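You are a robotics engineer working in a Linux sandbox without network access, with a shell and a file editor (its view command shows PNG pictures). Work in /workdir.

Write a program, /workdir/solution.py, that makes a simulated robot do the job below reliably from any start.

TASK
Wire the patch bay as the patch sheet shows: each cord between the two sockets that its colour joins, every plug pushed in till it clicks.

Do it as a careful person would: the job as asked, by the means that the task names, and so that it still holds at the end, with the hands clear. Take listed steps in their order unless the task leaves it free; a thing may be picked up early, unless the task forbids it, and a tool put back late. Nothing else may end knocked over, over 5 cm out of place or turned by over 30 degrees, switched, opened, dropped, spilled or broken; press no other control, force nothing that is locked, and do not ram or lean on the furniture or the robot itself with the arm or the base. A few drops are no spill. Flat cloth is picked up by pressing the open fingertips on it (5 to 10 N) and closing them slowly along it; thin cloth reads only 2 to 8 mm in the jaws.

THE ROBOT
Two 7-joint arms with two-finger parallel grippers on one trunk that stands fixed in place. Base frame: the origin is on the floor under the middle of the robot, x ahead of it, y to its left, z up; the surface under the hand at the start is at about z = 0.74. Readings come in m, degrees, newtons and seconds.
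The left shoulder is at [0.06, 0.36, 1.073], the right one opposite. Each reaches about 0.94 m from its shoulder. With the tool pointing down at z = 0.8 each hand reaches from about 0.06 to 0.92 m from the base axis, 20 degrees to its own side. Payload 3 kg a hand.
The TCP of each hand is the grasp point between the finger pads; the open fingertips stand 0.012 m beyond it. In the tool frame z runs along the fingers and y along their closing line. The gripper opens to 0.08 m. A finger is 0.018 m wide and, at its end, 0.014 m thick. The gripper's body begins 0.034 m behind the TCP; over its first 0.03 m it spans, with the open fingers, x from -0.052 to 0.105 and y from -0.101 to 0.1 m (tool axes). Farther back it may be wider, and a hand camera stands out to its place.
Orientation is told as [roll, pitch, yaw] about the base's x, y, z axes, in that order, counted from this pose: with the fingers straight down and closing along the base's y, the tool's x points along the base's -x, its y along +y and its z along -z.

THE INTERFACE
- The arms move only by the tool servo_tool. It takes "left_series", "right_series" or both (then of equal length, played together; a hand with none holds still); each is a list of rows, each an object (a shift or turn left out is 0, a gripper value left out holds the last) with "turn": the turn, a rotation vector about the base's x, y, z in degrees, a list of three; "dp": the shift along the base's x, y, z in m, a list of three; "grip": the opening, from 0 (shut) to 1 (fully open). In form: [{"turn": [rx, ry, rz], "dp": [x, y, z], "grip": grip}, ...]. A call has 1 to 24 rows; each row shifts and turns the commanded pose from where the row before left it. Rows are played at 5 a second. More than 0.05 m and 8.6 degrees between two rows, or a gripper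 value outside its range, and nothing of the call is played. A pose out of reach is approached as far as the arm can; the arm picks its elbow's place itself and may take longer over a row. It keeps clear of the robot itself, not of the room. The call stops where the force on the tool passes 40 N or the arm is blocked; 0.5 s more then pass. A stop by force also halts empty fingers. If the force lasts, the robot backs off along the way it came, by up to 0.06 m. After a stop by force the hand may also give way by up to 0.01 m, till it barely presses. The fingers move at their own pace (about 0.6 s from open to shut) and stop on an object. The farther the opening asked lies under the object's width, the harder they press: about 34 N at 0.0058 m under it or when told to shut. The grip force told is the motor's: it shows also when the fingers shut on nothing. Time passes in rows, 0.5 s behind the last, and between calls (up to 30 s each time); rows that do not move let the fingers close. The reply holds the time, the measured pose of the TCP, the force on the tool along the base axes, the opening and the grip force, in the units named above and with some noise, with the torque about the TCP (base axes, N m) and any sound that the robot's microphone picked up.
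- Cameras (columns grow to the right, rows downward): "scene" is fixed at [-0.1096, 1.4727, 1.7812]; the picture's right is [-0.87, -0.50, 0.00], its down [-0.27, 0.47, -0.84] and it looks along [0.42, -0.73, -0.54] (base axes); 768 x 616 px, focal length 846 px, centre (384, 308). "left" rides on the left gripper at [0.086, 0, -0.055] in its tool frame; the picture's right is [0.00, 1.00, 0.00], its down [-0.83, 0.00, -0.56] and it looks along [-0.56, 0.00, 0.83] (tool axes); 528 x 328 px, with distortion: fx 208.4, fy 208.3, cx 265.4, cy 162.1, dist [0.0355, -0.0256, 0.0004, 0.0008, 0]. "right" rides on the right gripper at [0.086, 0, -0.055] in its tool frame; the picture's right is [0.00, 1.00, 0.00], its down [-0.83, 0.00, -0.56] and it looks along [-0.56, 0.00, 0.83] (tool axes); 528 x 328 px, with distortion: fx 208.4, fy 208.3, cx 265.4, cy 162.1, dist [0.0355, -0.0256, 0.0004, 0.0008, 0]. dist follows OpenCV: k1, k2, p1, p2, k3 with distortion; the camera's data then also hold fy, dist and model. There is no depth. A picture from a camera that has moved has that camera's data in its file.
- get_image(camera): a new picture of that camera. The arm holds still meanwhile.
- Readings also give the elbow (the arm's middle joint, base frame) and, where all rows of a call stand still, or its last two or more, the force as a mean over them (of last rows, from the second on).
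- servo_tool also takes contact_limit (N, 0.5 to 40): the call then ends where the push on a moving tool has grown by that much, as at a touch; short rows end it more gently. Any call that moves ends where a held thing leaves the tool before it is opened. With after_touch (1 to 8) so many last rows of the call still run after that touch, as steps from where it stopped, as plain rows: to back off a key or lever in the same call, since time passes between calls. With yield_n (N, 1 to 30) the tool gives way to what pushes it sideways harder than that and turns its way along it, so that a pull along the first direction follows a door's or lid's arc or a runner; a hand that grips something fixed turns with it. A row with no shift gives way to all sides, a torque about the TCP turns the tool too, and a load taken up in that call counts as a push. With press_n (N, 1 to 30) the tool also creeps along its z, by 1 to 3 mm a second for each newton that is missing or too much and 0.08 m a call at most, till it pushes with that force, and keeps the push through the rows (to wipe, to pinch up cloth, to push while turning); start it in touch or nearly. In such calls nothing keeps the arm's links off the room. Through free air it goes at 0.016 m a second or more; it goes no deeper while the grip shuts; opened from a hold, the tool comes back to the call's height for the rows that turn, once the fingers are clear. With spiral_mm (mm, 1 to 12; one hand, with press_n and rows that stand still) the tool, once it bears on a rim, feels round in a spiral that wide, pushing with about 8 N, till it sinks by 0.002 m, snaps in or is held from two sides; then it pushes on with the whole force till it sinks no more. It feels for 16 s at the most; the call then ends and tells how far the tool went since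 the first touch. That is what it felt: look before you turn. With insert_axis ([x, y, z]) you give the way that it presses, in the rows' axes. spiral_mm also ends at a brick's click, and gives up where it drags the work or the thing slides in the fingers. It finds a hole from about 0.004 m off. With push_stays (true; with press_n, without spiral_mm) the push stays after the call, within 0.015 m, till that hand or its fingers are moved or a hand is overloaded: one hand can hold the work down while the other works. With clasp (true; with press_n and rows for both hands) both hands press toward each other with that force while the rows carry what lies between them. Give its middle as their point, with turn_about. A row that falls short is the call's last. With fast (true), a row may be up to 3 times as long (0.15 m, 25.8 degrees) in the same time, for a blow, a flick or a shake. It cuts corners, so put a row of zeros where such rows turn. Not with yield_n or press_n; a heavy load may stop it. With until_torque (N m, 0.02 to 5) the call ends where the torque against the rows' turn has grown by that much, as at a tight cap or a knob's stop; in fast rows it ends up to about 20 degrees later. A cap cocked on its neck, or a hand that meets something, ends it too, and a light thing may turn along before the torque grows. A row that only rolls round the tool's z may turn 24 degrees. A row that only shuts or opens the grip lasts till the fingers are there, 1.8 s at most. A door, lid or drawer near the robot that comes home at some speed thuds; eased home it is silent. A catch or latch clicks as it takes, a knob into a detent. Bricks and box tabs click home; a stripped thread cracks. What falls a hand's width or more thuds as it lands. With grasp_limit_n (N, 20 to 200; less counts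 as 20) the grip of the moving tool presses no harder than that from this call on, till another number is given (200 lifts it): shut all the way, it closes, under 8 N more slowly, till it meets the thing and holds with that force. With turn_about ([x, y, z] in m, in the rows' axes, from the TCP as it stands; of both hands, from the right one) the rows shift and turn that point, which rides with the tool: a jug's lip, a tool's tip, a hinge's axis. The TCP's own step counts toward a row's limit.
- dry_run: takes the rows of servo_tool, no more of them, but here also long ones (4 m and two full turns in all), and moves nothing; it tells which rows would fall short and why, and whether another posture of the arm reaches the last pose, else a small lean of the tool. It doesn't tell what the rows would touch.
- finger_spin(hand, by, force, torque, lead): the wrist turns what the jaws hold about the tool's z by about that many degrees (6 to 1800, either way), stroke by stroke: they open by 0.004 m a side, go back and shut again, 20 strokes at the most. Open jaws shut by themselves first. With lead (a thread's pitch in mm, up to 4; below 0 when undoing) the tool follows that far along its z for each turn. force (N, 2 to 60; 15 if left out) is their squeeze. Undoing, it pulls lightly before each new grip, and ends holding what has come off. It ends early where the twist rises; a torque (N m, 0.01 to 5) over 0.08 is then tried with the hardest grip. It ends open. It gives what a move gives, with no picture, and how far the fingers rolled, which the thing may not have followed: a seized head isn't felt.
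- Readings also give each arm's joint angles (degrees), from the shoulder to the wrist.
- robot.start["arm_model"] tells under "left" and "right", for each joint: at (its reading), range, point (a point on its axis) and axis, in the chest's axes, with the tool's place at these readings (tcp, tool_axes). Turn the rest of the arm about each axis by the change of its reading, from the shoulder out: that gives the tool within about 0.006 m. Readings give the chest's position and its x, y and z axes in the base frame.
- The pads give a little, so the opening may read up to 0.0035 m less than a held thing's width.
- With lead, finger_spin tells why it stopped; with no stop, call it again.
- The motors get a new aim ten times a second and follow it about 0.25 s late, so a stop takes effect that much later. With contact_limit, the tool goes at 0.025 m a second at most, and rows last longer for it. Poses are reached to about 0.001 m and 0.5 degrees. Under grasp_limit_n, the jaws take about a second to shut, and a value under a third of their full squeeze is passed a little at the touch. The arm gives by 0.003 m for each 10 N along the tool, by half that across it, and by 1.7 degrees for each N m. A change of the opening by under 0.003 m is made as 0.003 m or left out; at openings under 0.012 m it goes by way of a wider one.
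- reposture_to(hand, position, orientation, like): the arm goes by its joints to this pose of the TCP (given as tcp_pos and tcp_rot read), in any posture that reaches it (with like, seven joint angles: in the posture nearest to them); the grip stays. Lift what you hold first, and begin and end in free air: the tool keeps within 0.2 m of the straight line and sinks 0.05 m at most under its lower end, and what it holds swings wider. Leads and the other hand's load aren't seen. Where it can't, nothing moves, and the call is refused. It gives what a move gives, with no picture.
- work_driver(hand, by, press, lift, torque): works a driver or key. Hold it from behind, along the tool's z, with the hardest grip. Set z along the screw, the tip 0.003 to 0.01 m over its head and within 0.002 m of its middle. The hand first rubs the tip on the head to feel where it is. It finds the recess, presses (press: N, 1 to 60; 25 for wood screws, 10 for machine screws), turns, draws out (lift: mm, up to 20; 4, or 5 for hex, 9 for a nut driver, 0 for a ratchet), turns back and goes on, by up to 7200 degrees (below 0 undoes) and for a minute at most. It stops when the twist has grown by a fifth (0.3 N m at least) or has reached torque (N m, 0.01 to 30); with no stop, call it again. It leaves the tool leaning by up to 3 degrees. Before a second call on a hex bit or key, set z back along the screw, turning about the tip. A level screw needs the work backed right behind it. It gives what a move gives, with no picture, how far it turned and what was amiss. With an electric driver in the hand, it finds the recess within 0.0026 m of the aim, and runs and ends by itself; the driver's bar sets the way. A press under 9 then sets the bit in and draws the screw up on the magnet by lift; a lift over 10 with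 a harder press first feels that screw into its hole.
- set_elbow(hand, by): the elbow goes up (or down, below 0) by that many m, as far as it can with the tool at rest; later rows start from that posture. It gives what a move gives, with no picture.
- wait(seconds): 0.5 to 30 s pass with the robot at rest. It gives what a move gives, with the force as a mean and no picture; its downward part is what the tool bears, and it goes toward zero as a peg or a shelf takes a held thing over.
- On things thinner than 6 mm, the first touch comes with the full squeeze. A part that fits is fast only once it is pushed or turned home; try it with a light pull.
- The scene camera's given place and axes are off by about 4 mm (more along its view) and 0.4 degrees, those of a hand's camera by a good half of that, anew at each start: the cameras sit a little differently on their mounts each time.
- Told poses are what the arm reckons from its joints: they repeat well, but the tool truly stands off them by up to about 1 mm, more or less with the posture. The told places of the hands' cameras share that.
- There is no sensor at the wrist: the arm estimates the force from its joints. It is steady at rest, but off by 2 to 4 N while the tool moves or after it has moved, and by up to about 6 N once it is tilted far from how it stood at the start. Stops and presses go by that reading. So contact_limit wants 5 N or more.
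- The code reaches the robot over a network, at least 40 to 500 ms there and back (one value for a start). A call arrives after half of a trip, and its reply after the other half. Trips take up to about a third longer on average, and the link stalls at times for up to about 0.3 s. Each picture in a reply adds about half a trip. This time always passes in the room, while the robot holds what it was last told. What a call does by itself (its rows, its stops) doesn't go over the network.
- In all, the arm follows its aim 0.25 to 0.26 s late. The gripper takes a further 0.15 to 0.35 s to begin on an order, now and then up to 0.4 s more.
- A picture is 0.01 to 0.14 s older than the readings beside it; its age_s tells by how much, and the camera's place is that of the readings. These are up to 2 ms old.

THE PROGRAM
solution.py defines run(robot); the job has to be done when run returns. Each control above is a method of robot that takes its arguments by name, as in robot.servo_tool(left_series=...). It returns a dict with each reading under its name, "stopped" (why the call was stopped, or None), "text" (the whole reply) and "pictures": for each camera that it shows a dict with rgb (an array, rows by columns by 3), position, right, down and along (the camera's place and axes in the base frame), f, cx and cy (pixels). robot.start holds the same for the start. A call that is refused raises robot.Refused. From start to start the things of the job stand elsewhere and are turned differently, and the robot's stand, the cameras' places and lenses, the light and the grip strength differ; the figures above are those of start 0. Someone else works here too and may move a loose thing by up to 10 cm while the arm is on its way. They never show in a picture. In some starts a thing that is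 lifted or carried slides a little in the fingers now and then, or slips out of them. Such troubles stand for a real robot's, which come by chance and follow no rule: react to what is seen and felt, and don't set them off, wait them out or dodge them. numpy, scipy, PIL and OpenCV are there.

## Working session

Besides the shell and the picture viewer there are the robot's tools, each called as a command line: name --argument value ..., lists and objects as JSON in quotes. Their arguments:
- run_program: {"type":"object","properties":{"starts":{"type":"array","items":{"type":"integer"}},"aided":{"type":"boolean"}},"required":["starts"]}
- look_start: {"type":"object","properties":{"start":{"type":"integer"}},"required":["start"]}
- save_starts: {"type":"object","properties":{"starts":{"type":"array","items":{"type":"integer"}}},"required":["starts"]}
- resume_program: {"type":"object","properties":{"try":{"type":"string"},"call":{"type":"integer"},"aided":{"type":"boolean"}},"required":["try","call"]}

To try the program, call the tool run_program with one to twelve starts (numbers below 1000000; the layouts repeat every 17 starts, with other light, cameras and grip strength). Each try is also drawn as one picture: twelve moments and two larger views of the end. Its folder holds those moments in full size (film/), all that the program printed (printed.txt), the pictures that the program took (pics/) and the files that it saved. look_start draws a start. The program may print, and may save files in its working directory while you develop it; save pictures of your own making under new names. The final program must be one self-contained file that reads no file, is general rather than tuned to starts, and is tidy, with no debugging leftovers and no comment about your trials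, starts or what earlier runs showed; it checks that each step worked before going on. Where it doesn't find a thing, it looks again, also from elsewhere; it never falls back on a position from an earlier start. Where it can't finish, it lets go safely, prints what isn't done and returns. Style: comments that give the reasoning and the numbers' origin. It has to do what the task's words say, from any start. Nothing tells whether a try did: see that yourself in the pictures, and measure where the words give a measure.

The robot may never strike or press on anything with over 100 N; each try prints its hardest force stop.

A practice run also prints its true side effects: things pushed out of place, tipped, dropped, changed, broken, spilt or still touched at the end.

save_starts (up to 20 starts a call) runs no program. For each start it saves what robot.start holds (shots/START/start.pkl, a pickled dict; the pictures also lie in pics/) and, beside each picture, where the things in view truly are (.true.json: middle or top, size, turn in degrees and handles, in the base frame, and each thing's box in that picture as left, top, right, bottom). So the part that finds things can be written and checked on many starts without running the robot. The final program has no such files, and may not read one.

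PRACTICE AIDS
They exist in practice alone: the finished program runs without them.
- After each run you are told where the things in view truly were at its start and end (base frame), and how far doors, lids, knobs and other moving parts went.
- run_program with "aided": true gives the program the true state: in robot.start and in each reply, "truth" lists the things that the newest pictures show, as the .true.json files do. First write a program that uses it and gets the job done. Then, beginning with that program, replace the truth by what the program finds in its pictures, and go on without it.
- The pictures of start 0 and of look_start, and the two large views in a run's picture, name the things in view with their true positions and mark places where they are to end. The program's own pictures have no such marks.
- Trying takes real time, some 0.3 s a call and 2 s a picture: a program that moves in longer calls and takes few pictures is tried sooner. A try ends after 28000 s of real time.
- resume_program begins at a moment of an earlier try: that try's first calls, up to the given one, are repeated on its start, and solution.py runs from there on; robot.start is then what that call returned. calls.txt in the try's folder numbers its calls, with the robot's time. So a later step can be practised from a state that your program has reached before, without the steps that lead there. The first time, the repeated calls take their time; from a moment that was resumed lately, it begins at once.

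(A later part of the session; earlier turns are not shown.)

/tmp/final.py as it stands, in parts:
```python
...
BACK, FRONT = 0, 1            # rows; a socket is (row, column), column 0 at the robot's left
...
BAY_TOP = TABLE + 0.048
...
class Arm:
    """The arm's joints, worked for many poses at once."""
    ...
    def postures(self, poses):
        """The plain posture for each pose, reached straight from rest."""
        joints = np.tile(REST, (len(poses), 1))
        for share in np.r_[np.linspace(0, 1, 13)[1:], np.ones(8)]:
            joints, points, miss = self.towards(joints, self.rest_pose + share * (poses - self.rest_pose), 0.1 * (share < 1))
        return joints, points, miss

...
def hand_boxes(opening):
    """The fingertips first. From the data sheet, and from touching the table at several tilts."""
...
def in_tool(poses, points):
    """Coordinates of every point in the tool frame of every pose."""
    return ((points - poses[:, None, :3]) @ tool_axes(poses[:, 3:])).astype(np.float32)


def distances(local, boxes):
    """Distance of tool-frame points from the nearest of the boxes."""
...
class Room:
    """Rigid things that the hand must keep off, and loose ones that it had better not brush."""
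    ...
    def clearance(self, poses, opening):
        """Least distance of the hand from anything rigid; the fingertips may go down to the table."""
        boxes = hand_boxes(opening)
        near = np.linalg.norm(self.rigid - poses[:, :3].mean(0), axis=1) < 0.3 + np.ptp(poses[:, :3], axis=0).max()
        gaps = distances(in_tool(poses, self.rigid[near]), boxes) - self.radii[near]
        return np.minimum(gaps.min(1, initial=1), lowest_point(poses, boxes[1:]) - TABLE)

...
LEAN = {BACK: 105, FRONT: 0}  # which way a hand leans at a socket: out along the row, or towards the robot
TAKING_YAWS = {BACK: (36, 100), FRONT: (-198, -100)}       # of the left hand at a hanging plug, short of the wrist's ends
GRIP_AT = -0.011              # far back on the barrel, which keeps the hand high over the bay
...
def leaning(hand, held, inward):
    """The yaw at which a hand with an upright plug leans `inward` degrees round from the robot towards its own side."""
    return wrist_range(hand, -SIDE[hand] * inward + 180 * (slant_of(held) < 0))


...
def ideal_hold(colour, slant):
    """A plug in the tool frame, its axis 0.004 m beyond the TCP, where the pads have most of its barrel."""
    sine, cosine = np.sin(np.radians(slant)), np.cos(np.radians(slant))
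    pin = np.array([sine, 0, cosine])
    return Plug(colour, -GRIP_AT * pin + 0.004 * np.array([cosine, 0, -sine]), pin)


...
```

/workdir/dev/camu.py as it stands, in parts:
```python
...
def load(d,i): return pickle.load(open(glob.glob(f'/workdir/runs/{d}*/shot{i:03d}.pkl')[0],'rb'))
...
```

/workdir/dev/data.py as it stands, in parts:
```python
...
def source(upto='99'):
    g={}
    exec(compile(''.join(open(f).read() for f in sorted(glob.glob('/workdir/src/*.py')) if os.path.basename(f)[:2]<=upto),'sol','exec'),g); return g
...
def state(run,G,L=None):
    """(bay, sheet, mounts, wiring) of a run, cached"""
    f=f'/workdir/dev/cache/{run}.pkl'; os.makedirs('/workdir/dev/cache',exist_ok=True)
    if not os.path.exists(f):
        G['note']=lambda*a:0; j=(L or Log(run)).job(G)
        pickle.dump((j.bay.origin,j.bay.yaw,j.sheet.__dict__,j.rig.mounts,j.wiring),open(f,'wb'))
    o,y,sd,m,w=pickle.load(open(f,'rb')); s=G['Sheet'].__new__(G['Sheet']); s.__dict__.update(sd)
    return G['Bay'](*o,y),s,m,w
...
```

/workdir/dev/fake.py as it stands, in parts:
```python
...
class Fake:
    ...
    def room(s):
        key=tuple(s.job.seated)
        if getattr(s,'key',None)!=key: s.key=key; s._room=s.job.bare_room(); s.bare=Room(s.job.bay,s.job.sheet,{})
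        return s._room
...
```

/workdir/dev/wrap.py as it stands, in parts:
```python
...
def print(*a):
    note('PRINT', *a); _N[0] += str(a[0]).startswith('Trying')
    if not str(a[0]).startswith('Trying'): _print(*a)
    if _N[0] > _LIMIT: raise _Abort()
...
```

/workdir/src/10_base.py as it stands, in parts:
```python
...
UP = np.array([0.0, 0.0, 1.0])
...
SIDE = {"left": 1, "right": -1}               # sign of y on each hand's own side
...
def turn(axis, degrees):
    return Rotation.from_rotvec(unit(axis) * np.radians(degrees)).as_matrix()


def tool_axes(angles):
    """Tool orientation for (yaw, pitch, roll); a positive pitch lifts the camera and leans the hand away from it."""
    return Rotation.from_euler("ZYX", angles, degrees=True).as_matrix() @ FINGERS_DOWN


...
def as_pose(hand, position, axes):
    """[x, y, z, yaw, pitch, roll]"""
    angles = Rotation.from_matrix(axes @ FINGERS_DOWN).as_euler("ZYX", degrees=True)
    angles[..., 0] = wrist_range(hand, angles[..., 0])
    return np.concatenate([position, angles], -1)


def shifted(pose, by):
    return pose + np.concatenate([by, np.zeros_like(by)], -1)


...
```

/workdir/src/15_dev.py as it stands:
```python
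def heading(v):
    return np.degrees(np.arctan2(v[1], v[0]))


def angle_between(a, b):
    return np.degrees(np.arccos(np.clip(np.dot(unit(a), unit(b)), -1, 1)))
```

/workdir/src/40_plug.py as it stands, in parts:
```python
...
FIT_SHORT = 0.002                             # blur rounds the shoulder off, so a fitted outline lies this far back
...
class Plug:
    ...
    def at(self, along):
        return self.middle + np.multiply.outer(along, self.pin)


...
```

View /workdir/v/m.png

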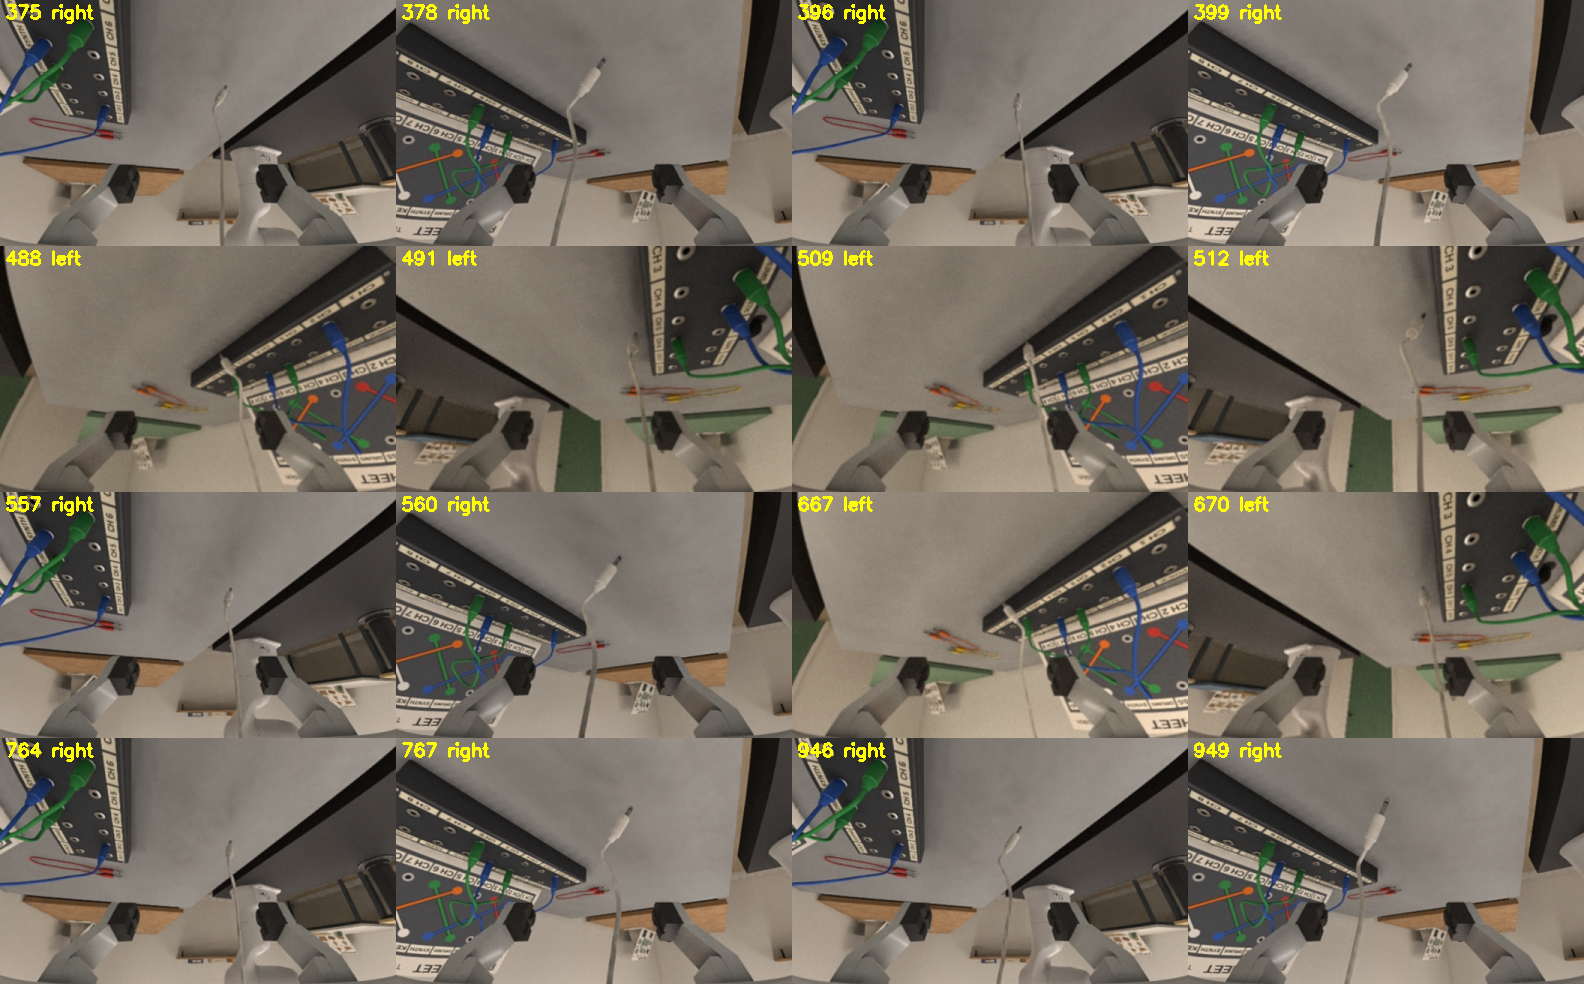

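```bash
cd /workdir && export OMP_NUM_THREADS=1; (python dev/htest.py 029_start108 029_start110 029_start117 029_start119 029_start126 029_start135 & python dev/htest.py 029_start107 029_start113 029_start114 029_start121 029_start133 029_start149; wait)
cat > dev/htest4.py <<'E'
from data import *
G=source(); G['note']=lambda*a:0; globals().update({k:v for k,v in G.items() if not k.startswith('__')})
C=sum([pickle.load(open(f,'rb')) for f in sorted(glob.glob('/workdir/dev/cache/hang_*.pkl'))],[])
for c in C:
    if c['ok']: continue
    bay,sheet,_,_=state(c['run'],G); room=Room(bay,sheet,c['seated']); arm=Arm(c['start'],c['hand']); hand=c['hand']; side=SIDE[hand]; row=c['row']
    plug=Plug(c['colour'],c['middle'],c['pin']); cord=c['cord']
    tilt=Rotation.align_vectors([plug.pin],[-UP])[0].as_matrix(); ways=[]; F=[]
    for slant,extra,offset,skew in itertools.product(c['slants'],range(-30,61,15),(.008,.015,.022),(0,8,16)):
        held=ideal_hold(plug.colour,slant); yaw=leaning(hand,held,LEAN[row])-side*extra
        axes=tilt@tool_axes(np.array([yaw,-slant,0])); out=np.cross(plug.pin,axes[:,1]); axes=turn(out,side*skew)@axes
        level=axes[:,1]-plug.pin*axes[2,1]/plug.pin[2]
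        pose=as_pose(hand,plug.at(GRIP_AT+FIT_SHORT)-axes@held.at(GRIP_AT)-side*offset*level,axes)
        F.append([not(row==BACK and pose[4]+.6*max(side*pose[5],0)<58-2*c['sb']),pose[4]>=40,TAKING_YAWS[row][0]<side*pose[3]<TAKING_YAWS[row][1]])
        ways.append([shifted(pose,b*out) for b in (.075,.05,.025,.0125,0)])
    poses,shape=np.reshape(ways,(-1,6)),np.shape(ways)[:2]
    local=in_tool(poses,cord); g0=distances(local,hand_boxes(.08)[3:]).min(1).reshape(shape).min(1); local[...,1]=np.maximum(side*local[...,1],0)
    gaps=distances(local,hand_boxes(.08)[3:]).min(1).reshape(shape).min(1)
    j,pts,miss=arm.postures(poses)
    F=np.c_[F,gaps>.005,(miss<.003).reshape(shape).all(1),(pts[:,4,2]>BAY_TOP+.085).reshape(shape).all(1),room.clearance(poses,.08).reshape(shape).min(1)>.002].astype(bool)
    names=['behind','pitch','yaw','gap','reach','wrist','clear']
    only={n:int(np.delete(F,i,1).all(1).sum()) for i,n in enumerate(names)}; two={names[a]+'+'+names[b]:int(np.delete(F,[a,b],1).all(1).sum()) for a,b in itertools.combinations(range(7),2)}
    P=np.array(ways)[:,-1]
    print(c['run'][4:],c['i'],hand[0],row,'tilt %.0f az %.0f'%(angle_between(plug.pin,-UP),side*heading(plug.pin)),'pass',F.sum(0),{k:v for k,v in only.items() if v} or {k:v for k,v in two.items() if v}, 'pitch %.0f..%.0f yaw %.0f..%.0f'%(P[:,4].min(),P[:,4].max(),(side*P[:,3]).min(),(side*P[:,3]).max()))
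E
python dev/htest4.py
```

```text
43
67
start104 542 l 0 tilt 25 az -128 pass [126 126  12 126  57  48   0] {'clear': 9} pitch 53..88 yaw -237..119
start104 563 l 0 tilt 24 az -105 pass [126 126  15 126  78  60   0] {'clear': 12} pitch 62..90 yaw -236..119
start104 584 l 0 tilt 25 az -143 pass [126 126  18 126  45  49   0] {'clear': 3} pitch 47..88 yaw -238..120
start104 605 l 0 tilt 25 az -120 pass [126 126  15 126  66  51   0] {'clear': 12} pitch 56..89 yaw -230..120
start104 653 l 0 tilt 25 az -171 pass [126 123  18 126  57  63  12] {'clear': 3} pitch 38..87 yaw -237..119
start104 674 l 0 tilt 25 az -149 pass [126 126  12 126  42  47   0] {'yaw+clear': 6, 'wrist+clear': 12} pitch 45..89 yaw -238..120
start104 695 l 0 tilt 25 az -126 pass [126 126  12 126  57  30   0] {'clear': 5} pitch 53..87 yaw -237..119
start104 716 l 0 tilt 25 az -162 pass [126 126  18 126  45  72   6] {'clear': 3} pitch 41..88 yaw -240..118
start103 124 r 0 tilt 37 az 94 pass [ 27   3  99  39  96 126 119] {'pitch': 8, 'reach': 3} pitch 18..43 yaw 53..116
start103 146 r 0 tilt 35 az 57 pass [  0   6 123   7 120 126 126] {'behind+pitch': 7, 'behind+gap': 6} pitch 20..42 yaw 33..99
start116 114 l 0 tilt 15 az 173 pass [126 126  60 126  92 125  36] {'yaw': 6, 'clear': 59} pitch 43..79 yaw -239..119
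start116 135 l 0 tilt 15 az -165 pass [126 126  54 126  86 121  34] {'yaw': 3, 'clear': 53} pitch 47..81 yaw -236..120
start116 252 r 0 tilt 33 az 133 pass [ 81  48  60  98 105 126  50] {'pitch': 2, 'yaw': 3, 'clear': 45} pitch 22..60 yaw -240..120
start118 137 r 0 tilt 37 az 31 pass [  0  21 105  18 118 126 126] {'behind+pitch': 11, 'behind+gap': 16} pitch 18..51 yaw 22..84
start108 140 r 0 tilt 26 az 30 pass [  3  69 105  16 123 126 126] {'behind': 1, 'gap': 3} pitch 29..58 yaw 21..95
start108 380 r 0 tilt 28 az -153 pass [126 126   9 126  33  69   9] {'yaw+reach': 9, 'yaw+clear': 5, 'wrist+clear': 9} pitch 42..86 yaw -239..117
start108 401 r 0 tilt 29 az -130 pass [126 126   6 126  48  18   0] {'yaw+clear': 9, 'wrist+clear': 6} pitch 50..89 yaw -230..115
start108 421 r 0 tilt 29 az -108 pass [126 126   9 126  66  39   0] {'clear': 3} pitch 60..88 yaw -220..119
start108 442 r 0 tilt 28 az -146 pass [126 126  12 126  39  38   3] {'yaw+reach': 3, 'yaw+clear': 3, 'wrist+clear': 12} pitch 44..87 yaw -235..119
start108 562 r 0 tilt 30 az -144 pass [126 126   6 126  30  40   9] {'yaw+reach': 9, 'wrist+clear': 6} pitch 44..86 yaw -237..111
start108 582 r 0 tilt 30 az -120 pass [126 126   3 126  57  39   0] {'clear': 3} pitch 54..88 yaw -228..105
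start108 603 r 0 tilt 30 az -157 pass [126 123   9 126  27  78  19] {'yaw+reach': 19, 'yaw+clear': 6, 'wrist+clear': 9} pitch 39..86 yaw -239..119
start108 623 r 0 tilt 30 az -135 pass [126 126   6 126  39  27   3] {'yaw+reach': 3, 'yaw+clear': 9, 'wrist+clear': 6} pitch 47..88 yaw -237..117
start108 769 r 0 tilt 27 az -137 pass [126 126  12 126  42  68  15] {'clear': 9} pitch 48..88 yaw -235..113
start108 790 r 0 tilt 27 az -174 pass [126 123  21 126  48  99  40] {'yaw': 1, 'clear': 21} pitch 36..85 yaw -239..120
start108 811 r 0 tilt 28 az -150 pass [126 126   9 126  33  88  21] {'clear': 9} pitch 42..87 yaw -236..119
start108 831 r 0 tilt 28 az -128 pass [126 126   6 126  48  43   6] {'clear': 6} pitch 51..88 yaw -234..110
start108 951 r 0 tilt 27 az 174 pass [126 114  21 126  66  92  38] {'yaw': 2, 'clear': 21} pitch 33..81 yaw -240..120
start108 973 r 0 tilt 28 az -159 pass [126 123  12 126  36 105  35] {'clear': 12} pitch 40..86 yaw -237..118
start108 993 r 0 tilt 28 az -137 pass [126 126   9 126  39  71  18] {'clear': 9} pitch 48..88 yaw -237..117
start110 150 r 0 tilt 33 az 39 pass [  0  18 108   4 124 126 126] {'behind+gap': 18} pitch 21..50 yaw 25..91
start117 210 r 0 tilt 30 az 37 pass [  0  30 108  50 119 126 126] {'behind': 1} pitch 25..53 yaw 24..93
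start119 53 l 0 tilt 27 az 34 pass [  0  51 108  19 126 126 126] {'behind+pitch': 11, 'behind+gap': 51} pitch 28..56 yaw 22..95
```

```bash
cd /workdir; ls; wc -l src/*.py; cat src/80_job.py
```

```text
dev
old
pics
runs
shots
solution.py
src
start0
v
    61 src/10_base.py
     8 src/15_dev.py
    86 src/20_view.py
   142 src/30_bay.py
    97 src/35_sheet.py
   341 src/40_plug.py
   164 src/50_arm.py
   218 src/60_plan.py
   178 src/70_rig.py
   703 src/80_job.py
  1998 total


# ---------------------------------------------------------------------------
# The job
# ---------------------------------------------------------------------------
# A cord is springy, and with one end plugged in its other end would come to rest where no hand has room. So both
# plugs are taken first: one hand picks a plug up and lets the cord hang, and the other hand takes the hanging plug.

EYE_HEIGHT = 1.12             # of a camera that looks down on the cords, its fingers at the free height
HANG_OFFSET = 0.058           # how far the stiff cord holds its hanging plug out beyond the held plug's tail
ON_BARREL = (0.0115, 0.0155)  # what the jaws read on a barrel: 0.014 less the pads' give
ON_PINCH = (0.002, 0.0075)    # on the pin or the cord
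OVER_ARCHES = 1.07            # TCP height at which a held plug's tip clears the cords that are in
MOST_TOUCHES = 35             # in search of a hole; about ten find it from 0.01 m off
MOST_STEPS = 48               # for a cord, which takes four if all goes well


class Job:
    def __init__(self, robot):
        self.rig = Rig(robot)
        self.bay = self.sheet = self.wiring = None
        self.seated = {}          # socket: colour
        self.colour = None        # of the cord in work
        self.goals = {}           # hand: its socket for that cord, the hand that plugs in first coming first
        self.slants = {}          # hand: {slant at which it can reach its socket: cost}
        self.holds = {}           # hand: its plug, in the tool frame
        self.widths = {}          # hand: what its jaws read when they took that plug
        self.doubted = set()      # hands whose hold won't do for plugging in
        self.ways_out = {}        # hand: poses that lead back into free air
        self.last_seen = {}       # colour: where to look first for its loose plugs
        self.failed = []          # grasps that did not work
        self.strays = []          # colours of loose cords, once for each time that they lay on a socket
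        self.hangings = 0         # in a row, without a catch
        self.given_up = {}        # colour: the hand that laid that cord down because its other end could not be caught
        self.tangles = 0          # how often another cord was seen to hang on the held one
        self.laden = False        # whether the held cord is to go out to the side first
        self.setbacks = 0         # with the cord in work

    # -- Looking --------------------------------------------------------------

    def survey(self):
        """Find the bay, calibrate the cameras on it, read the sheet and see where the cords lie."""
        rig = self.rig
        sides = {hand: [rig.look_from(hand, [0.56, 0.42 * s, EYE_HEIGHT], 30)] for hand, s in SIDE.items()}
        for hand, s in SIDE.items():
            sides[hand].append(rig.look_from(hand, [0.56, 0.18 * s, EYE_HEIGHT], 20))
        views = [view for pair in sides.values() for view in pair]
        readings = []
        for attempt, (hand, s) in itertools.product(range(3), SIDE.items()):
            rough = find_bay(views)
            x, y = rough.origin[:2] if rough else (0.65, 0.1 * s * attempt)
            rig.park(OTHER[hand])
            x -= 0.04 * attempt
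            views.append(rig.look_from(hand, [x - 0.03, y + 0.14 * s, 1.09], 0, yaw=-70 * s))
            views.append(rig.look_from(hand, [x - 0.04, y + 0.02 * s, 1.09], 15, yaw=-20 * s))
            if len(readings) < 2:
                readings.append(rig.look_from(hand, [x - 0.06, y + 0.04 * s * attempt, 1.16], -20))
            if hand == "right" and rough and (fit := fit_bay(rough, views)):
                self.bay, rig.mounts = fit
                break
        else:
            raise Setback("the patch bay was not found")
        self.read_wiring(readings)
        for pair in sides.values():
            for view in pair:
                add_evidence(view, self.bay, self.sheet)
            self.take_stock(pair)

    def read_wiring(self, views):
        """Two pictures have to agree on the wiring."""
        found = []
        shifts = iter([(0, 0.12), (0, -0.12), (-0.08, 0), (0.05, 0.05), (-0.08, 0.25), (-0.08, -0.25)])
        while True:
            if views:
                view = views.pop()
                view.remount(self.rig.mounts[view.hand])
            elif shift := next(shifts, None):
                camera = np.r_[self.bay.origin[:2] + shift - [0.06, 0], 1.16]
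                view = self.rig.look_from(self.clear_for(camera), camera, -25)
            else:
                raise Setback("the patch sheet could not be read")
            if reading := read_sheet(view):
                if reading[1] in found:
                    self.sheet, self.wiring = reading
                    return
                found.append(reading[1])

    def clear_for(self, point, hand=None):
        """The hand for work at a point; the other one gets out of its way."""
        hand = hand or ("left" if point[1] > 0 else "right")
        self.rig.park(OTHER[hand])
        return hand

    def bare_room(self):
        return Room(self.bay, self.sheet, self.seated)

    def take_stock(self, views):
        """The loose plugs and the cords that the views show."""
        loose = []
        for colour in self.wiring:
            if free_ends := 2 - list(self.seated.values()).count(colour):
                plugs = self.loose_plugs(views, colour)[:free_ends]
                if plugs:
                    self.last_seen[colour] = np.mean([p.middle for p in plugs if p.score > plugs[0].score - 0.3], 0)
                loose += plugs
        return Room(self.bay, self.sheet, self.seated, loose, trace_cords(*views[:2]))

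    def loose_plugs(self, views, colour):
        return [plug for plug in find_plugs(views, colour) if all(
            np.linalg.norm(plug.middle - self.bay.socket(s) - SHOULDER * UP) > 0.015 for s in self.seated)]

    def look_at(self, point):
        """Two pictures from above, 0.16 m apart and askew, so that cords along x and along y both get a depth."""
        hand = self.clear_for(point)
        views = []
        for dx, dy in ((-0.08, -0.065), (0.01, 0.065)):
            camera = np.array([np.clip(point[0], 0.44, 0.64) + dx, point[1] + dy * SIDE[hand], EYE_HEIGHT])
            # The camera looks 34 degrees ahead of the fingers; the point should show a little over the middle.
            ahead = np.degrees(np.arctan2(point[0] - camera[0], EYE_HEIGHT - TABLE))
            views.append(self.rig.look_from(hand, camera, np.clip(26 - ahead, 0, 30)))
            add_evidence(views[-1], self.bay, self.sheet)
        return views

    def locate(self, colour):
        """(room, loose plugs of that colour, views): first where they were last seen, then all over the table."""
        x, y, _ = self.bay.origin
        search = [(x - 0.1, y + 0.1), (x - 0.1, y - 0.1), (0.5, 0.4), (0.5, -0.4), (0.7, 0.45), (0.7, -0.45),
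                  (0.38, 0.1), (0.38, -0.1), (x + 0.08, y)]
        places = ([self.last_seen[colour]] if colour in self.last_seen else []) + [np.array(p) for p in search]
        for place in places:
            for _ in range(2):
                room = self.take_stock(views := self.look_at(place))
                plugs = [p for p in room.loose if p.colour == colour]
                if sure := [p for p in plugs if p.score > 0.52]:      # two plugs that touch score about 0.6
                    return room, sure, views
                if not plugs:
                    break
                place = plugs[0].middle + [0.03, 0.02, 0]     # a doubtful match: look again, a little from the side
        for hand in SIDE:
            self.shake_out(self.clear_for(None, hand))
        raise Setback(f"no loose {colour} plug was found")

    def others(self):
        """The colours of the loose cords besides the one in work."""
        return [colour for colour in self.wiring if colour != self.colour and colour not in self.seated.values()]

    def stray(self):
        """The colour of a loose cord that lies by a socket of the cord in work, where it would get under the plug; or None.
        White can't be told from the bay's print and metal."""
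        colours = [colour for colour in self.others() if colour in HUES and self.strays.count(colour) < 3]
        if colours:
            mouths = np.array([self.bay.socket(socket) for socket in self.goals.values()])
            cords = trace_cords(*self.look_at(mouths.mean(0)))
            for colour in colours:
                if (np.linalg.norm(cords[colour][:, None] - mouths, axis=2).min(1) < 0.025).sum() >= 3:
                    note("stray!", colour)
                    self.strays.append(colour)
                    return colour
        return None

    def glance(self, hand):
        view = self.rig.picture(hand)
        add_evidence(view, self.bay, self.sheet)
        return view

    def examine(self):
        """Look at the seated plugs from the front, and strike off those that have come out."""
        popped, unseen, empty = self.rig.heard("pop"), set(self.seated), set()
        for half in (range(COLUMNS // 2), range(COLUMNS // 2, COLUMNS)):
            for ahead, aside in ((0.22, 0.06), (0.22, -0.06), (0.14, 0.12), (0.14, -0.12)):
                if sockets := [s for s in unseen if s[1] in half]:
                    y = np.mean([self.bay.socket(s)[1] for s in sockets]) + aside
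                    hand = self.clear_for(None, "right" if half[0] else "left")
                    view = self.rig.look_from(hand, [self.bay.origin[0] - ahead, y, 1.25 - ahead], -10, yaw=-150 * aside)
                    add_evidence(view, self.bay, self.sheet)
                    unseen -= {s for s in sockets if plug_shows(view, self.seated[s], self.bay.socket(s))}
                    empty |= {s for s in sockets if find_socket(view, self.bay.socket(s), 0.003) is not None}
        note("examine", popped, list(unseen), list(empty))
        # Cords may hide a plug; one that has clicked does not come out without a sound.
        for socket in unseen if popped else unseen & empty:
            print(f"The {self.seated.pop(socket)} plug has come out again.")

    # -- Taking hold ----------------------------------------------------------

    def pick(self, colour):
        """Take one of a cord's plugs off the table, after a last look from close by. Of a cord that is laced through
        another, the end that lies on top lifts clear; the end that runs under first would wind round it."""
        rig, laid_down = self.rig, self.last_seen.get(colour)
        room, plugs, views = self.locate(colour)
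        under = [plug for plug, share in zip(plugs, cut_short(views, plugs)) if share > 0.1]
        grasps = [grasp for plug, hand, pinch in itertools.product(plugs, SIDE, (None, *PINCHES))
                  for grasp in plan_grasps(room, hand, rig.arms[hand], plug, pinch)]
        if colour in self.given_up:       # behind a kink a plug hangs askew, which may suit only one hand: change ends
            held_before = min(plugs, key=lambda plug: np.linalg.norm(plug.middle - laid_down))
            for grasp in grasps:
                grasp.cost += 9 * ((grasp.plug is held_before) == (grasp.hand == self.given_up[colour]))
        for grasp in grasps:      # a hold that doesn't suit has to be changed, and what has failed once may fail again
            grasp.cost += 0.5 * self.slants[grasp.hand].get(grasp.slant, 12) + 7 * (grasp.plug in under)
            grasp.cost += sum(2 + 4 * (abs(grasp.slant - failed.slant) < 20) for failed in self.failed
                              if failed.pinch == grasp.pinch and np.linalg.norm(grasp.plug.middle - failed.plug.middle) < 0.015)
        if not (grasp := cheapest(grasps)):
            raise Setback(f"there is no room to take a {colour} plug")
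        note("pick", colour, [p.score for p in plugs], grasp.plug.middle, grasp.hand, grasp.pose[3:], grasp.slant, grasp.opening, grasp.cost, grasp.pinch, grasp.shared, len(under), grasp.plug in under)
        hand = self.clear_for(None, grasp.hand)
        self.failed.append(grasp)
        rig.travel(hand, shifted(grasp.pose, STAND_OFF * grasp.out), opening=grasp.opening, step=0.035)
        plug = refine([self.glance(hand)], grasp.plug, 0.003, 0.08, level=True)       # one picture can't tell the height
        note("close", plug.score, (plug.middle - grasp.plug.middle) * 1e3, angle_between(plug.pin, grasp.plug.pin))
        if plug.score < 0.45:
            raise Setback(f"the {colour} plug is no longer where it was")
        plug.middle = plug.at(FIT_SHORT)
        grasp = cheapest(g for g in plan_grasps(room, hand, rig.arms[hand], plug, grasp.pinch)
                         if g.slant == grasp.slant and rig.miss(hand, shifted(g.pose, STAND_OFF * g.out)) < 0.035)
        if not grasp:
            raise Setback(f"there is no room to take the {colour} plug")
        self.ways_out = {hand: [shifted(grasp.pose, 0.03 * grasp.out + 0.03 * UP)]}
        rig.move(hand, shifted(grasp.pose, 0.02 * grasp.out), within=0.0012, step=0.015, opening=grasp.opening)
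        rig.servo(hand, grasp.pose, step=0.003, contact_limit=TOUCH)
        if rig.reading["stopped"]: note("down", rig.pose(hand) - grasp.pose)
        if (short := rig.miss(hand, grasp.pose)) > 0.0055:        # resting on a cord, the fingers still reach the axis
            raise Setback(f"the fingers met something on their way to the {colour} plug")
        held = in_hand(rig.pose(hand), plug)
        held = Plug(colour, held.middle * [1, 0, 1], held.pin * [1, 0, 1])        # closing centres it and lines it up
        self.grip(hand, held, ON_PINCH if grasp.pinch else ON_BARREL)
        if short > 0.003 or grasp.pinch or grasp.shared:          # this hand then lets go again, in front of the bay
            self.doubted.add(hand)
        self.laden, self.tangles = bool(under) or colour != self.colour, 0
        self.given_up.pop(colour, None)
        self.carry({hand: self.ways_out.pop(hand)}, step=0.012)
        self.failed.pop()

    def grip(self, hand, held, widths=ON_BARREL):
        self.rig.set_opening(hand, 0)
        note("grip", self.rig.width(hand))
        peek(self.rig, hand, "taken", held)
        if not widths[0] < self.rig.width(hand) < widths[1]:
            raise Setback(f"the {hand} hand missed the {held.colour} plug")
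        self.holds[hand], self.widths[hand] = held, min(self.rig.width(hand), 2 * BARREL)
        self.doubted.discard(hand)

    def has_plug(self, hand):
        return self.rig.width(hand) > 0.7 * self.widths[hand]

    def plugged(self):
        """The hands whose end of the cord is in."""
        return [hand for hand, socket in self.goals.items() if socket in self.seated]
< truncated lines 268-447 >
...ose(OTHER[hand])[1] + 0.3)
        down = np.array([min(x - 0.17, 0.47), aside * SIDE[hand], 0.98, -95 * SIDE[hand], -62, 0])
        care = {"contact_limit": TAUT} if self.holds else {}
        pulled = rig.rise(hand, down[2], **care)
        if care and not pulled:
            pulled = rig.servo(hand, np.r_[down[:3], rig.pose(hand)[3:]], **care)
        if not (care and pulled):
            rig.straighten(hand, 0.1)
            pulled = rig.servo(hand, *rig.swerve(hand, down), opening=FULL_OPENING, **care)
        if care and pulled:
            note("pulled", hand, rig.pose(hand))
            holder, _ = self.holds.popitem()
            rig.set_opening(holder, FULL_OPENING / 2)
            self.shake_out(hand)
            self.shake_out(holder)
        rig.park(hand)

    # -- Plugging in ----------------------------------------------------------

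    def plan(self, hand, held):
        """How a hand gets a plug, held so, into its socket; None if it can't."""
        socket = self.goals[hand]
        room = Room(self.bay, self.sheet, {s: colour for s, colour in self.seated.items() if s != socket})
        return plan_insertion(room, hand, self.rig.arms[hand], held, socket)

    def plug_in_first(self, insertion):
        """Both hands bring the cord over the arches of those that are in, and down on either side of them. The other
        hand keeps in front and to its own side, near enough for the 0.37 m of cord to stay slack."""
        hand, other = insertion.hand, OTHER[insertion.hand]
        way = [np.r_[insertion.way_in[:2], OVER_ARCHES, insertion.pose[3], self.bearing(hand)[1:]], insertion.way_in,
               shifted(insertion.pose, HOVER * UP)]
        escort = [np.r_[pose[:2] + [-0.19, 0.11 * SIDE[other]], z, self.bearing(other)]
                  for pose, z in zip(way, (OVER_ARCHES, 1.01, 0.96))]
        self.side_by_side(OVER_ARCHES)
        for leg, step in enumerate((0.03, 0.025, 0.015)):
            self.ways_out = {hand: way[:leg][::-1], other: escort[:leg][::-1]} if leg else {}
            self.carry({hand: [way[leg]], other: [escort[leg]]}, step=step)
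        self.insert(insertion)

    def plug_in_second(self, insertion):
        hand = insertion.hand
        self.rig.straighten(hand, 0.05)
        self.carry({hand: self.rig.swerve(hand, insertion.way_in)}, step=0.02)
        self.ways_out = {hand: [insertion.way_in]}
        self.carry({hand: [shifted(insertion.pose, HOVER * UP)]}, step=0.015)
        self.insert(insertion)

    def insert(self, insertion):
        """From over the socket: find it, push the plug home and let go."""
        hand = insertion.hand
        note("plan", self.colour, insertion.socket, hand, insertion.pose[3], slant_of(self.holds[hand]), insertion.regrip, insertion.cost)
        self.doubted.add(hand)
        peek(self.rig, hand, "hover", self.holds[hand])
        self.rig.heard("snap")
        for sweep in (0, 0.018, 0.024):           # a neighbour's barrel is met at 0.029
            if sweep:
                self.draw_out(insertion)
            if self.push_home(insertion, self.find_hole(insertion, sweep)):
                self.seated[insertion.socket] = self.colour
                return self.release(hand)
        raise Setback(f"the {self.colour} plug did not click")

    def push_home(self, insertion, askew):
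        """True at the click. A plug that is held askew would bind, so it is taken anew if it was not quite where it
        should be, or if the first push fails. The spring takes 20 to 27 N, and the arm gives 0.012 m under that."""
        hand = insertion.hand
        for attempt in range(3):
            if attempt or askew or insertion.regrip:
                self.take_again(insertion)
            if attempt == 2:
                self.work_in(hand, 30)
            else:
                self.rig.servo(hand, shifted(self.rig.pose(hand), -0.027 * UP), step=0.0015, contact_limit=28 + 3 * attempt)
                note("push", attempt, self.rig.pose(hand)[2] - insertion.pose[2], self.rig.reading[hand + "_wrist_force"], self.rig.reading["stopped"], self.rig.sounds)
            if self.rig.heard("snap"):
                return True
        return False

    def draw_out(self, insertion):
        """A plug that won't go home most likely has a cord under its shoulder. It is lifted till that cord slips off."""
        hand = insertion.hand
        self.take_again(insertion)
        insertion.pose = holding(self.holds[hand], self.bay.socket(insertion.socket) + SHOULDER * UP, insertion.pose[3])
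        insertion.regrip = False
        self.carry({hand: [shifted(insertion.pose, (HOVER + 0.05) * UP)]}, step=0.004)
        self.rig.heard("pop")
        peek(self.rig, hand, "hover", self.holds[hand])

    def find_hole(self, insertion, sweep):
        """Touch down till the pin is well in; True if it did not slip in at once. The touches are light, and straight
        down: dragged over the rim, the plug would swing round in the fingers. With a sweep, the tip first feels the
        height of the socket's nut and, just over it, pushes any cord that far away in a spiral."""
        rig, hand, search = self.rig, insertion.hand, HoleSearch()
        on_rim, lean = shifted(insertion.pose, PIN_LENGTH * UP), lean_of(insertion.pose)
        axes, clear, stroke = np.array([lean, np.cross(UP, lean), UP]), 0.003, PIN_LENGTH - DETENT

        def pose_at(along, across, height):
            return shifted(on_rim, np.array([along, across, height]) @ axes)

        def offset():
            return axes @ (rig.pose(hand) - on_rim)[:3]

        def touch(along, across):
            nonlocal clear
            height = max(clear, offset()[2])
            self.carry({hand: [pose_at(*offset()[:2], height), pose_at(along, across, height)]}, step=0.008, within=0.0007)
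            rig.servo(hand, pose_at(along, across, search.likeliest()[2] - stroke), step=0.002, contact_limit=8)
            clear = max(clear, offset()[2] + 0.005)
            return search.learn(offset())

        if sweep:
            for angle in (0, 120, 240):
                touch(*0.005 * turn(UP, angle)[:2, 0])
                note("feel", np.round(offset() * 1e3, 1), np.round(search.likeliest() * 1e3, 1))
            height = search.likeliest()[2] + 0.001
            spiral = [pose_at(*share * sweep * turn(UP, 1080 * share)[:2, 0], height) for share in np.linspace(0, 1, 37)]
            rig.servo(hand, pose_at(*offset()[:2], height), *spiral, step=0.013, contact_limit=TOUCH)
            peek(self.rig, hand, "hover", self.holds[hand])
        for touches in range(MOST_TOUCHES):
            along, across, _ = search.likeliest()
            chance = touch(along, across)
            note("peck", np.round(offset() * 1e3, 1), chance, np.round(search.likeliest() * 1e3, 1))
            rim = search.likeliest()[2]
            if chance > 0.93:
                if jammed := offset()[2] > rim - 0.014:       # the plug leans: bring the hand back over its tip
                    rig.servo(hand, pose_at(0.3 * along, across, rim - stroke), step=0.002, contact_limit=12)
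                    note("ease", np.round(offset() * 1e3, 1))
                if offset()[2] > rim - 0.012:
                    self.work_in(hand, 10)
                if offset()[2] < rim - 0.008:
                    self.holds[hand].middle += rim * self.holds[hand].pin
                    return jammed or touches > 0
        raise Setback(f"the {self.colour} plug did not find its socket")

    def take_again(self, insertion):
        """With the pin in its socket: loosen the fingers, so that the plug stands true, and take it anew."""
        rig, hand = self.rig, insertion.hand
        held = self.holds.pop(hand)
        middle = rig.pose(hand)[:3] + tool_axes(rig.pose(hand)[3:]) @ held.middle
        mouth, held = self.bay.socket(insertion.socket), ideal_hold(self.colour, STEEP_SLANT)
        short = np.clip(middle[2] - mouth[2] - SHOULDER, DETENT - 0.001, DETENT + 0.003)
        rig.set_opening(hand, OPENINGS[1])
        rig.servo(hand, holding(held, mouth + (SHOULDER + short) * UP, insertion.pose[3]), step=0.01)
        self.grip(hand, held, (ON_BARREL[0], 0.018))          # the socket may hold it a little askew
        self.doubted.add(hand)

    def work_in(self, hand, force):
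        before = self.rig.pose(hand)  # dev
        self.rig.call("servo_tool", **{hand + "_series": [{}] * 2}, press_n=force, spiral_mm=6, insert_axis=[0, 0, -1])
        note("press", force, self.rig.reading["stopped"], self.rig.pose(hand) - before, self.rig.reading.get("heard"))

    def release(self, hand):
        """Open, back off along the fingers and on to the leaning side, clear of the cords before the hand rights itself."""
        rig, pose = self.rig, self.rig.pose(hand)
        del self.holds[hand]
        self.ways_out = {}
        rig.set_opening(hand, OPENINGS[1])
        back = shifted(pose, -0.03 * tool_axes(pose[3:])[:, 2])
        out = shifted(back, 0.09 * free_side(pose) + 0.055 * UP)
        if rig.servo(hand, back, out, step=0.015, contact_limit=SNAG) or rig.rise(hand, FREE_HEIGHT, contact_limit=SNAG):
            note("snag", rig.pose(hand) - pose)
            level = np.r_[out[:4], -10, 0]                    # the camera is under an arch; turned level, it slips out
            rig.servo(hand, level, shifted(level, 0.1 * free_side(pose)), step=0.015)
        rig.park(hand)

    def unplug(self, hand):
        """Pull a plug out again, to start over with its cord. The hand comes from above: with no cord of its own to push
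        the arches aside, its camera would slip under them and hook them."""
        held = ideal_hold(self.colour, STEEP_SLANT)
        if not (insertion := self.plan(self.clear_for(None, hand), held)):
            raise Setback(f"there is no room to pull the {self.colour} plug out again")
        back = shifted(insertion.pose, -0.07 * tool_axes(insertion.pose[3:])[:, 2])
        self.rig.travel(hand, shifted(back, 0.08 * UP), opening=OPENINGS[1], step=0.035, within=0.03)
        self.ways_out = {hand: [back, shifted(back, 0.08 * UP)]}
        self.rig.move(hand, back, insertion.pose, step=0.01, within=0.001)
        self.grip(hand, held)
        self.ways_out = {}
        del self.seated[insertion.socket]
        self.carry({hand: [shifted(insertion.pose, HOVER * UP)]}, step=0.003)
        self.rig.heard("pop")
        self.carry({hand: self.rig.swerve(hand, np.r_[insertion.pose[:2], OVER_ARCHES, self.bearing(hand)])}, step=0.02, within=0.03)
        self.side_by_side(OVER_ARCHES)

    # -- The whole job --------------------------------------------------------

    def undone(self):
        """The cords that are not wired yet, in working order."""
        return [cord for cord in working_order(self.wiring) if not all(socket in self.seated for socket in cord[1:])]

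    def turn_to(self, colour, first, second):
        lead = "left" if first[1] < COLUMNS / 2 else "right"          # it leans out over its own end of the bay
        self.setbacks *= colour == self.colour
        self.colour, self.goals = colour, {lead: first, OTHER[lead]: second}
        self.slants = {hand: {slant: plan.cost for slant in GOOD_SLANTS if (plan := self.plan(hand, ideal_hold(colour, slant)))}
                       for hand in SIDE}

    def advance(self):
        """One step towards wiring the cord in work."""
        plugged = self.plugged()
        for hand, held in self.holds.items():
            if self.laden:
                return self.swing_out(hand) if held.colour == self.colour and self.tangles < 2 else self.set_aside(hand)
            if held.colour != self.colour:
                return self.let_go(hand)
        plans = {hand: hand not in self.doubted and self.plan(hand, self.holds[hand]) for hand in self.goals if hand in self.holds}
        unfit = [hand for hand, plan in plans.items() if not plan]
        if not plans:
            return self.unplug(*plugged) if plugged else self.pick(self.stray() or self.colour)
        if len(plans) + len(plugged) == 1:
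            if self.hangings < 4:
                return self.take_hanging()
            (self.given_up[self.colour],) = plans
            return self.let_go(*plans)
        if unfit:
            return self.let_go(unfit[0])
        return (self.plug_in_second if plugged else self.plug_in_first)(next(iter(plans.values())))

    def recover(self):
        """Back into free air, the empty hands out of the way."""
        rig, ways, self.ways_out = self.rig, self.ways_out, {}
        self.holds = {hand: held for hand, held in self.holds.items() if self.has_plug(hand)}
        if self.tethered() and not self.doubted & set(self.holds):
            self.doubted.update(list(self.holds)[-1:])        # the cord has most likely caught on the hand that came last
        idle = [hand for hand in SIDE if hand not in self.holds and not rig.parked(hand)]
        for hand in idle:
            rig.set_opening(hand, max(rig.width(hand), OPENINGS[0]))
        for hand, way in ways.items():
            pose = rig.pose(hand)
            way.insert(0, np.r_[pose[:2], np.clip(way[0][2], pose[2], pose[2] + HOVER), pose[3:]])
        if ways:
            rig.play(ways, step=0.012, contact_limit=TAUT + 10)
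        for hand in idle:
            self.shake_out(hand)

    def wire(self):
        """Step by step, each cord till it is in or has used up its steps."""
        steps_left, troubled = dict.fromkeys(self.wiring, MOST_STEPS), False
        for _ in range(sum(steps_left.values())):
            try:
                if troubled:
                    self.recover()
                troubled = False
                if not self.holds:
                    scene(self.rig)
                    if "pop" in self.rig.sounds or not self.undone():
                        self.examine()
                    if not (cords := [cord for cord in self.undone() if steps_left[cord[0]] > 0]):
                        return
                    self.turn_to(*cords[0])
                steps_left[self.colour] -= 1
                if steps_left[self.colour] < 0:
                    self.let_go(next(iter(self.holds)))
                elif all(self.slants.values()):       # else a hand has no room at its socket
                    self.advance()
            except Setback as setback:
                print(f"Trying again: {setback}.")
                self.setbacks += 1
                troubled = True

    def finish(self):
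        while self.holds:
            self.let_go(next(iter(self.holds)))
        for hand in SIDE:
            self.rig.park(hand)


def run(robot):
    job = Job(robot)
    try:
        job.survey()
        job.wire()
    except Setback as setback:
        print(f"No cord is wired: {setback}.")
    with contextlib.suppress(Setback):
        job.finish()
    if job.wiring:
        left = ", ".join(colour for colour, _, _ in job.undone())
        print(f"Not wired: {left}." if left else "All cords are wired.")
```

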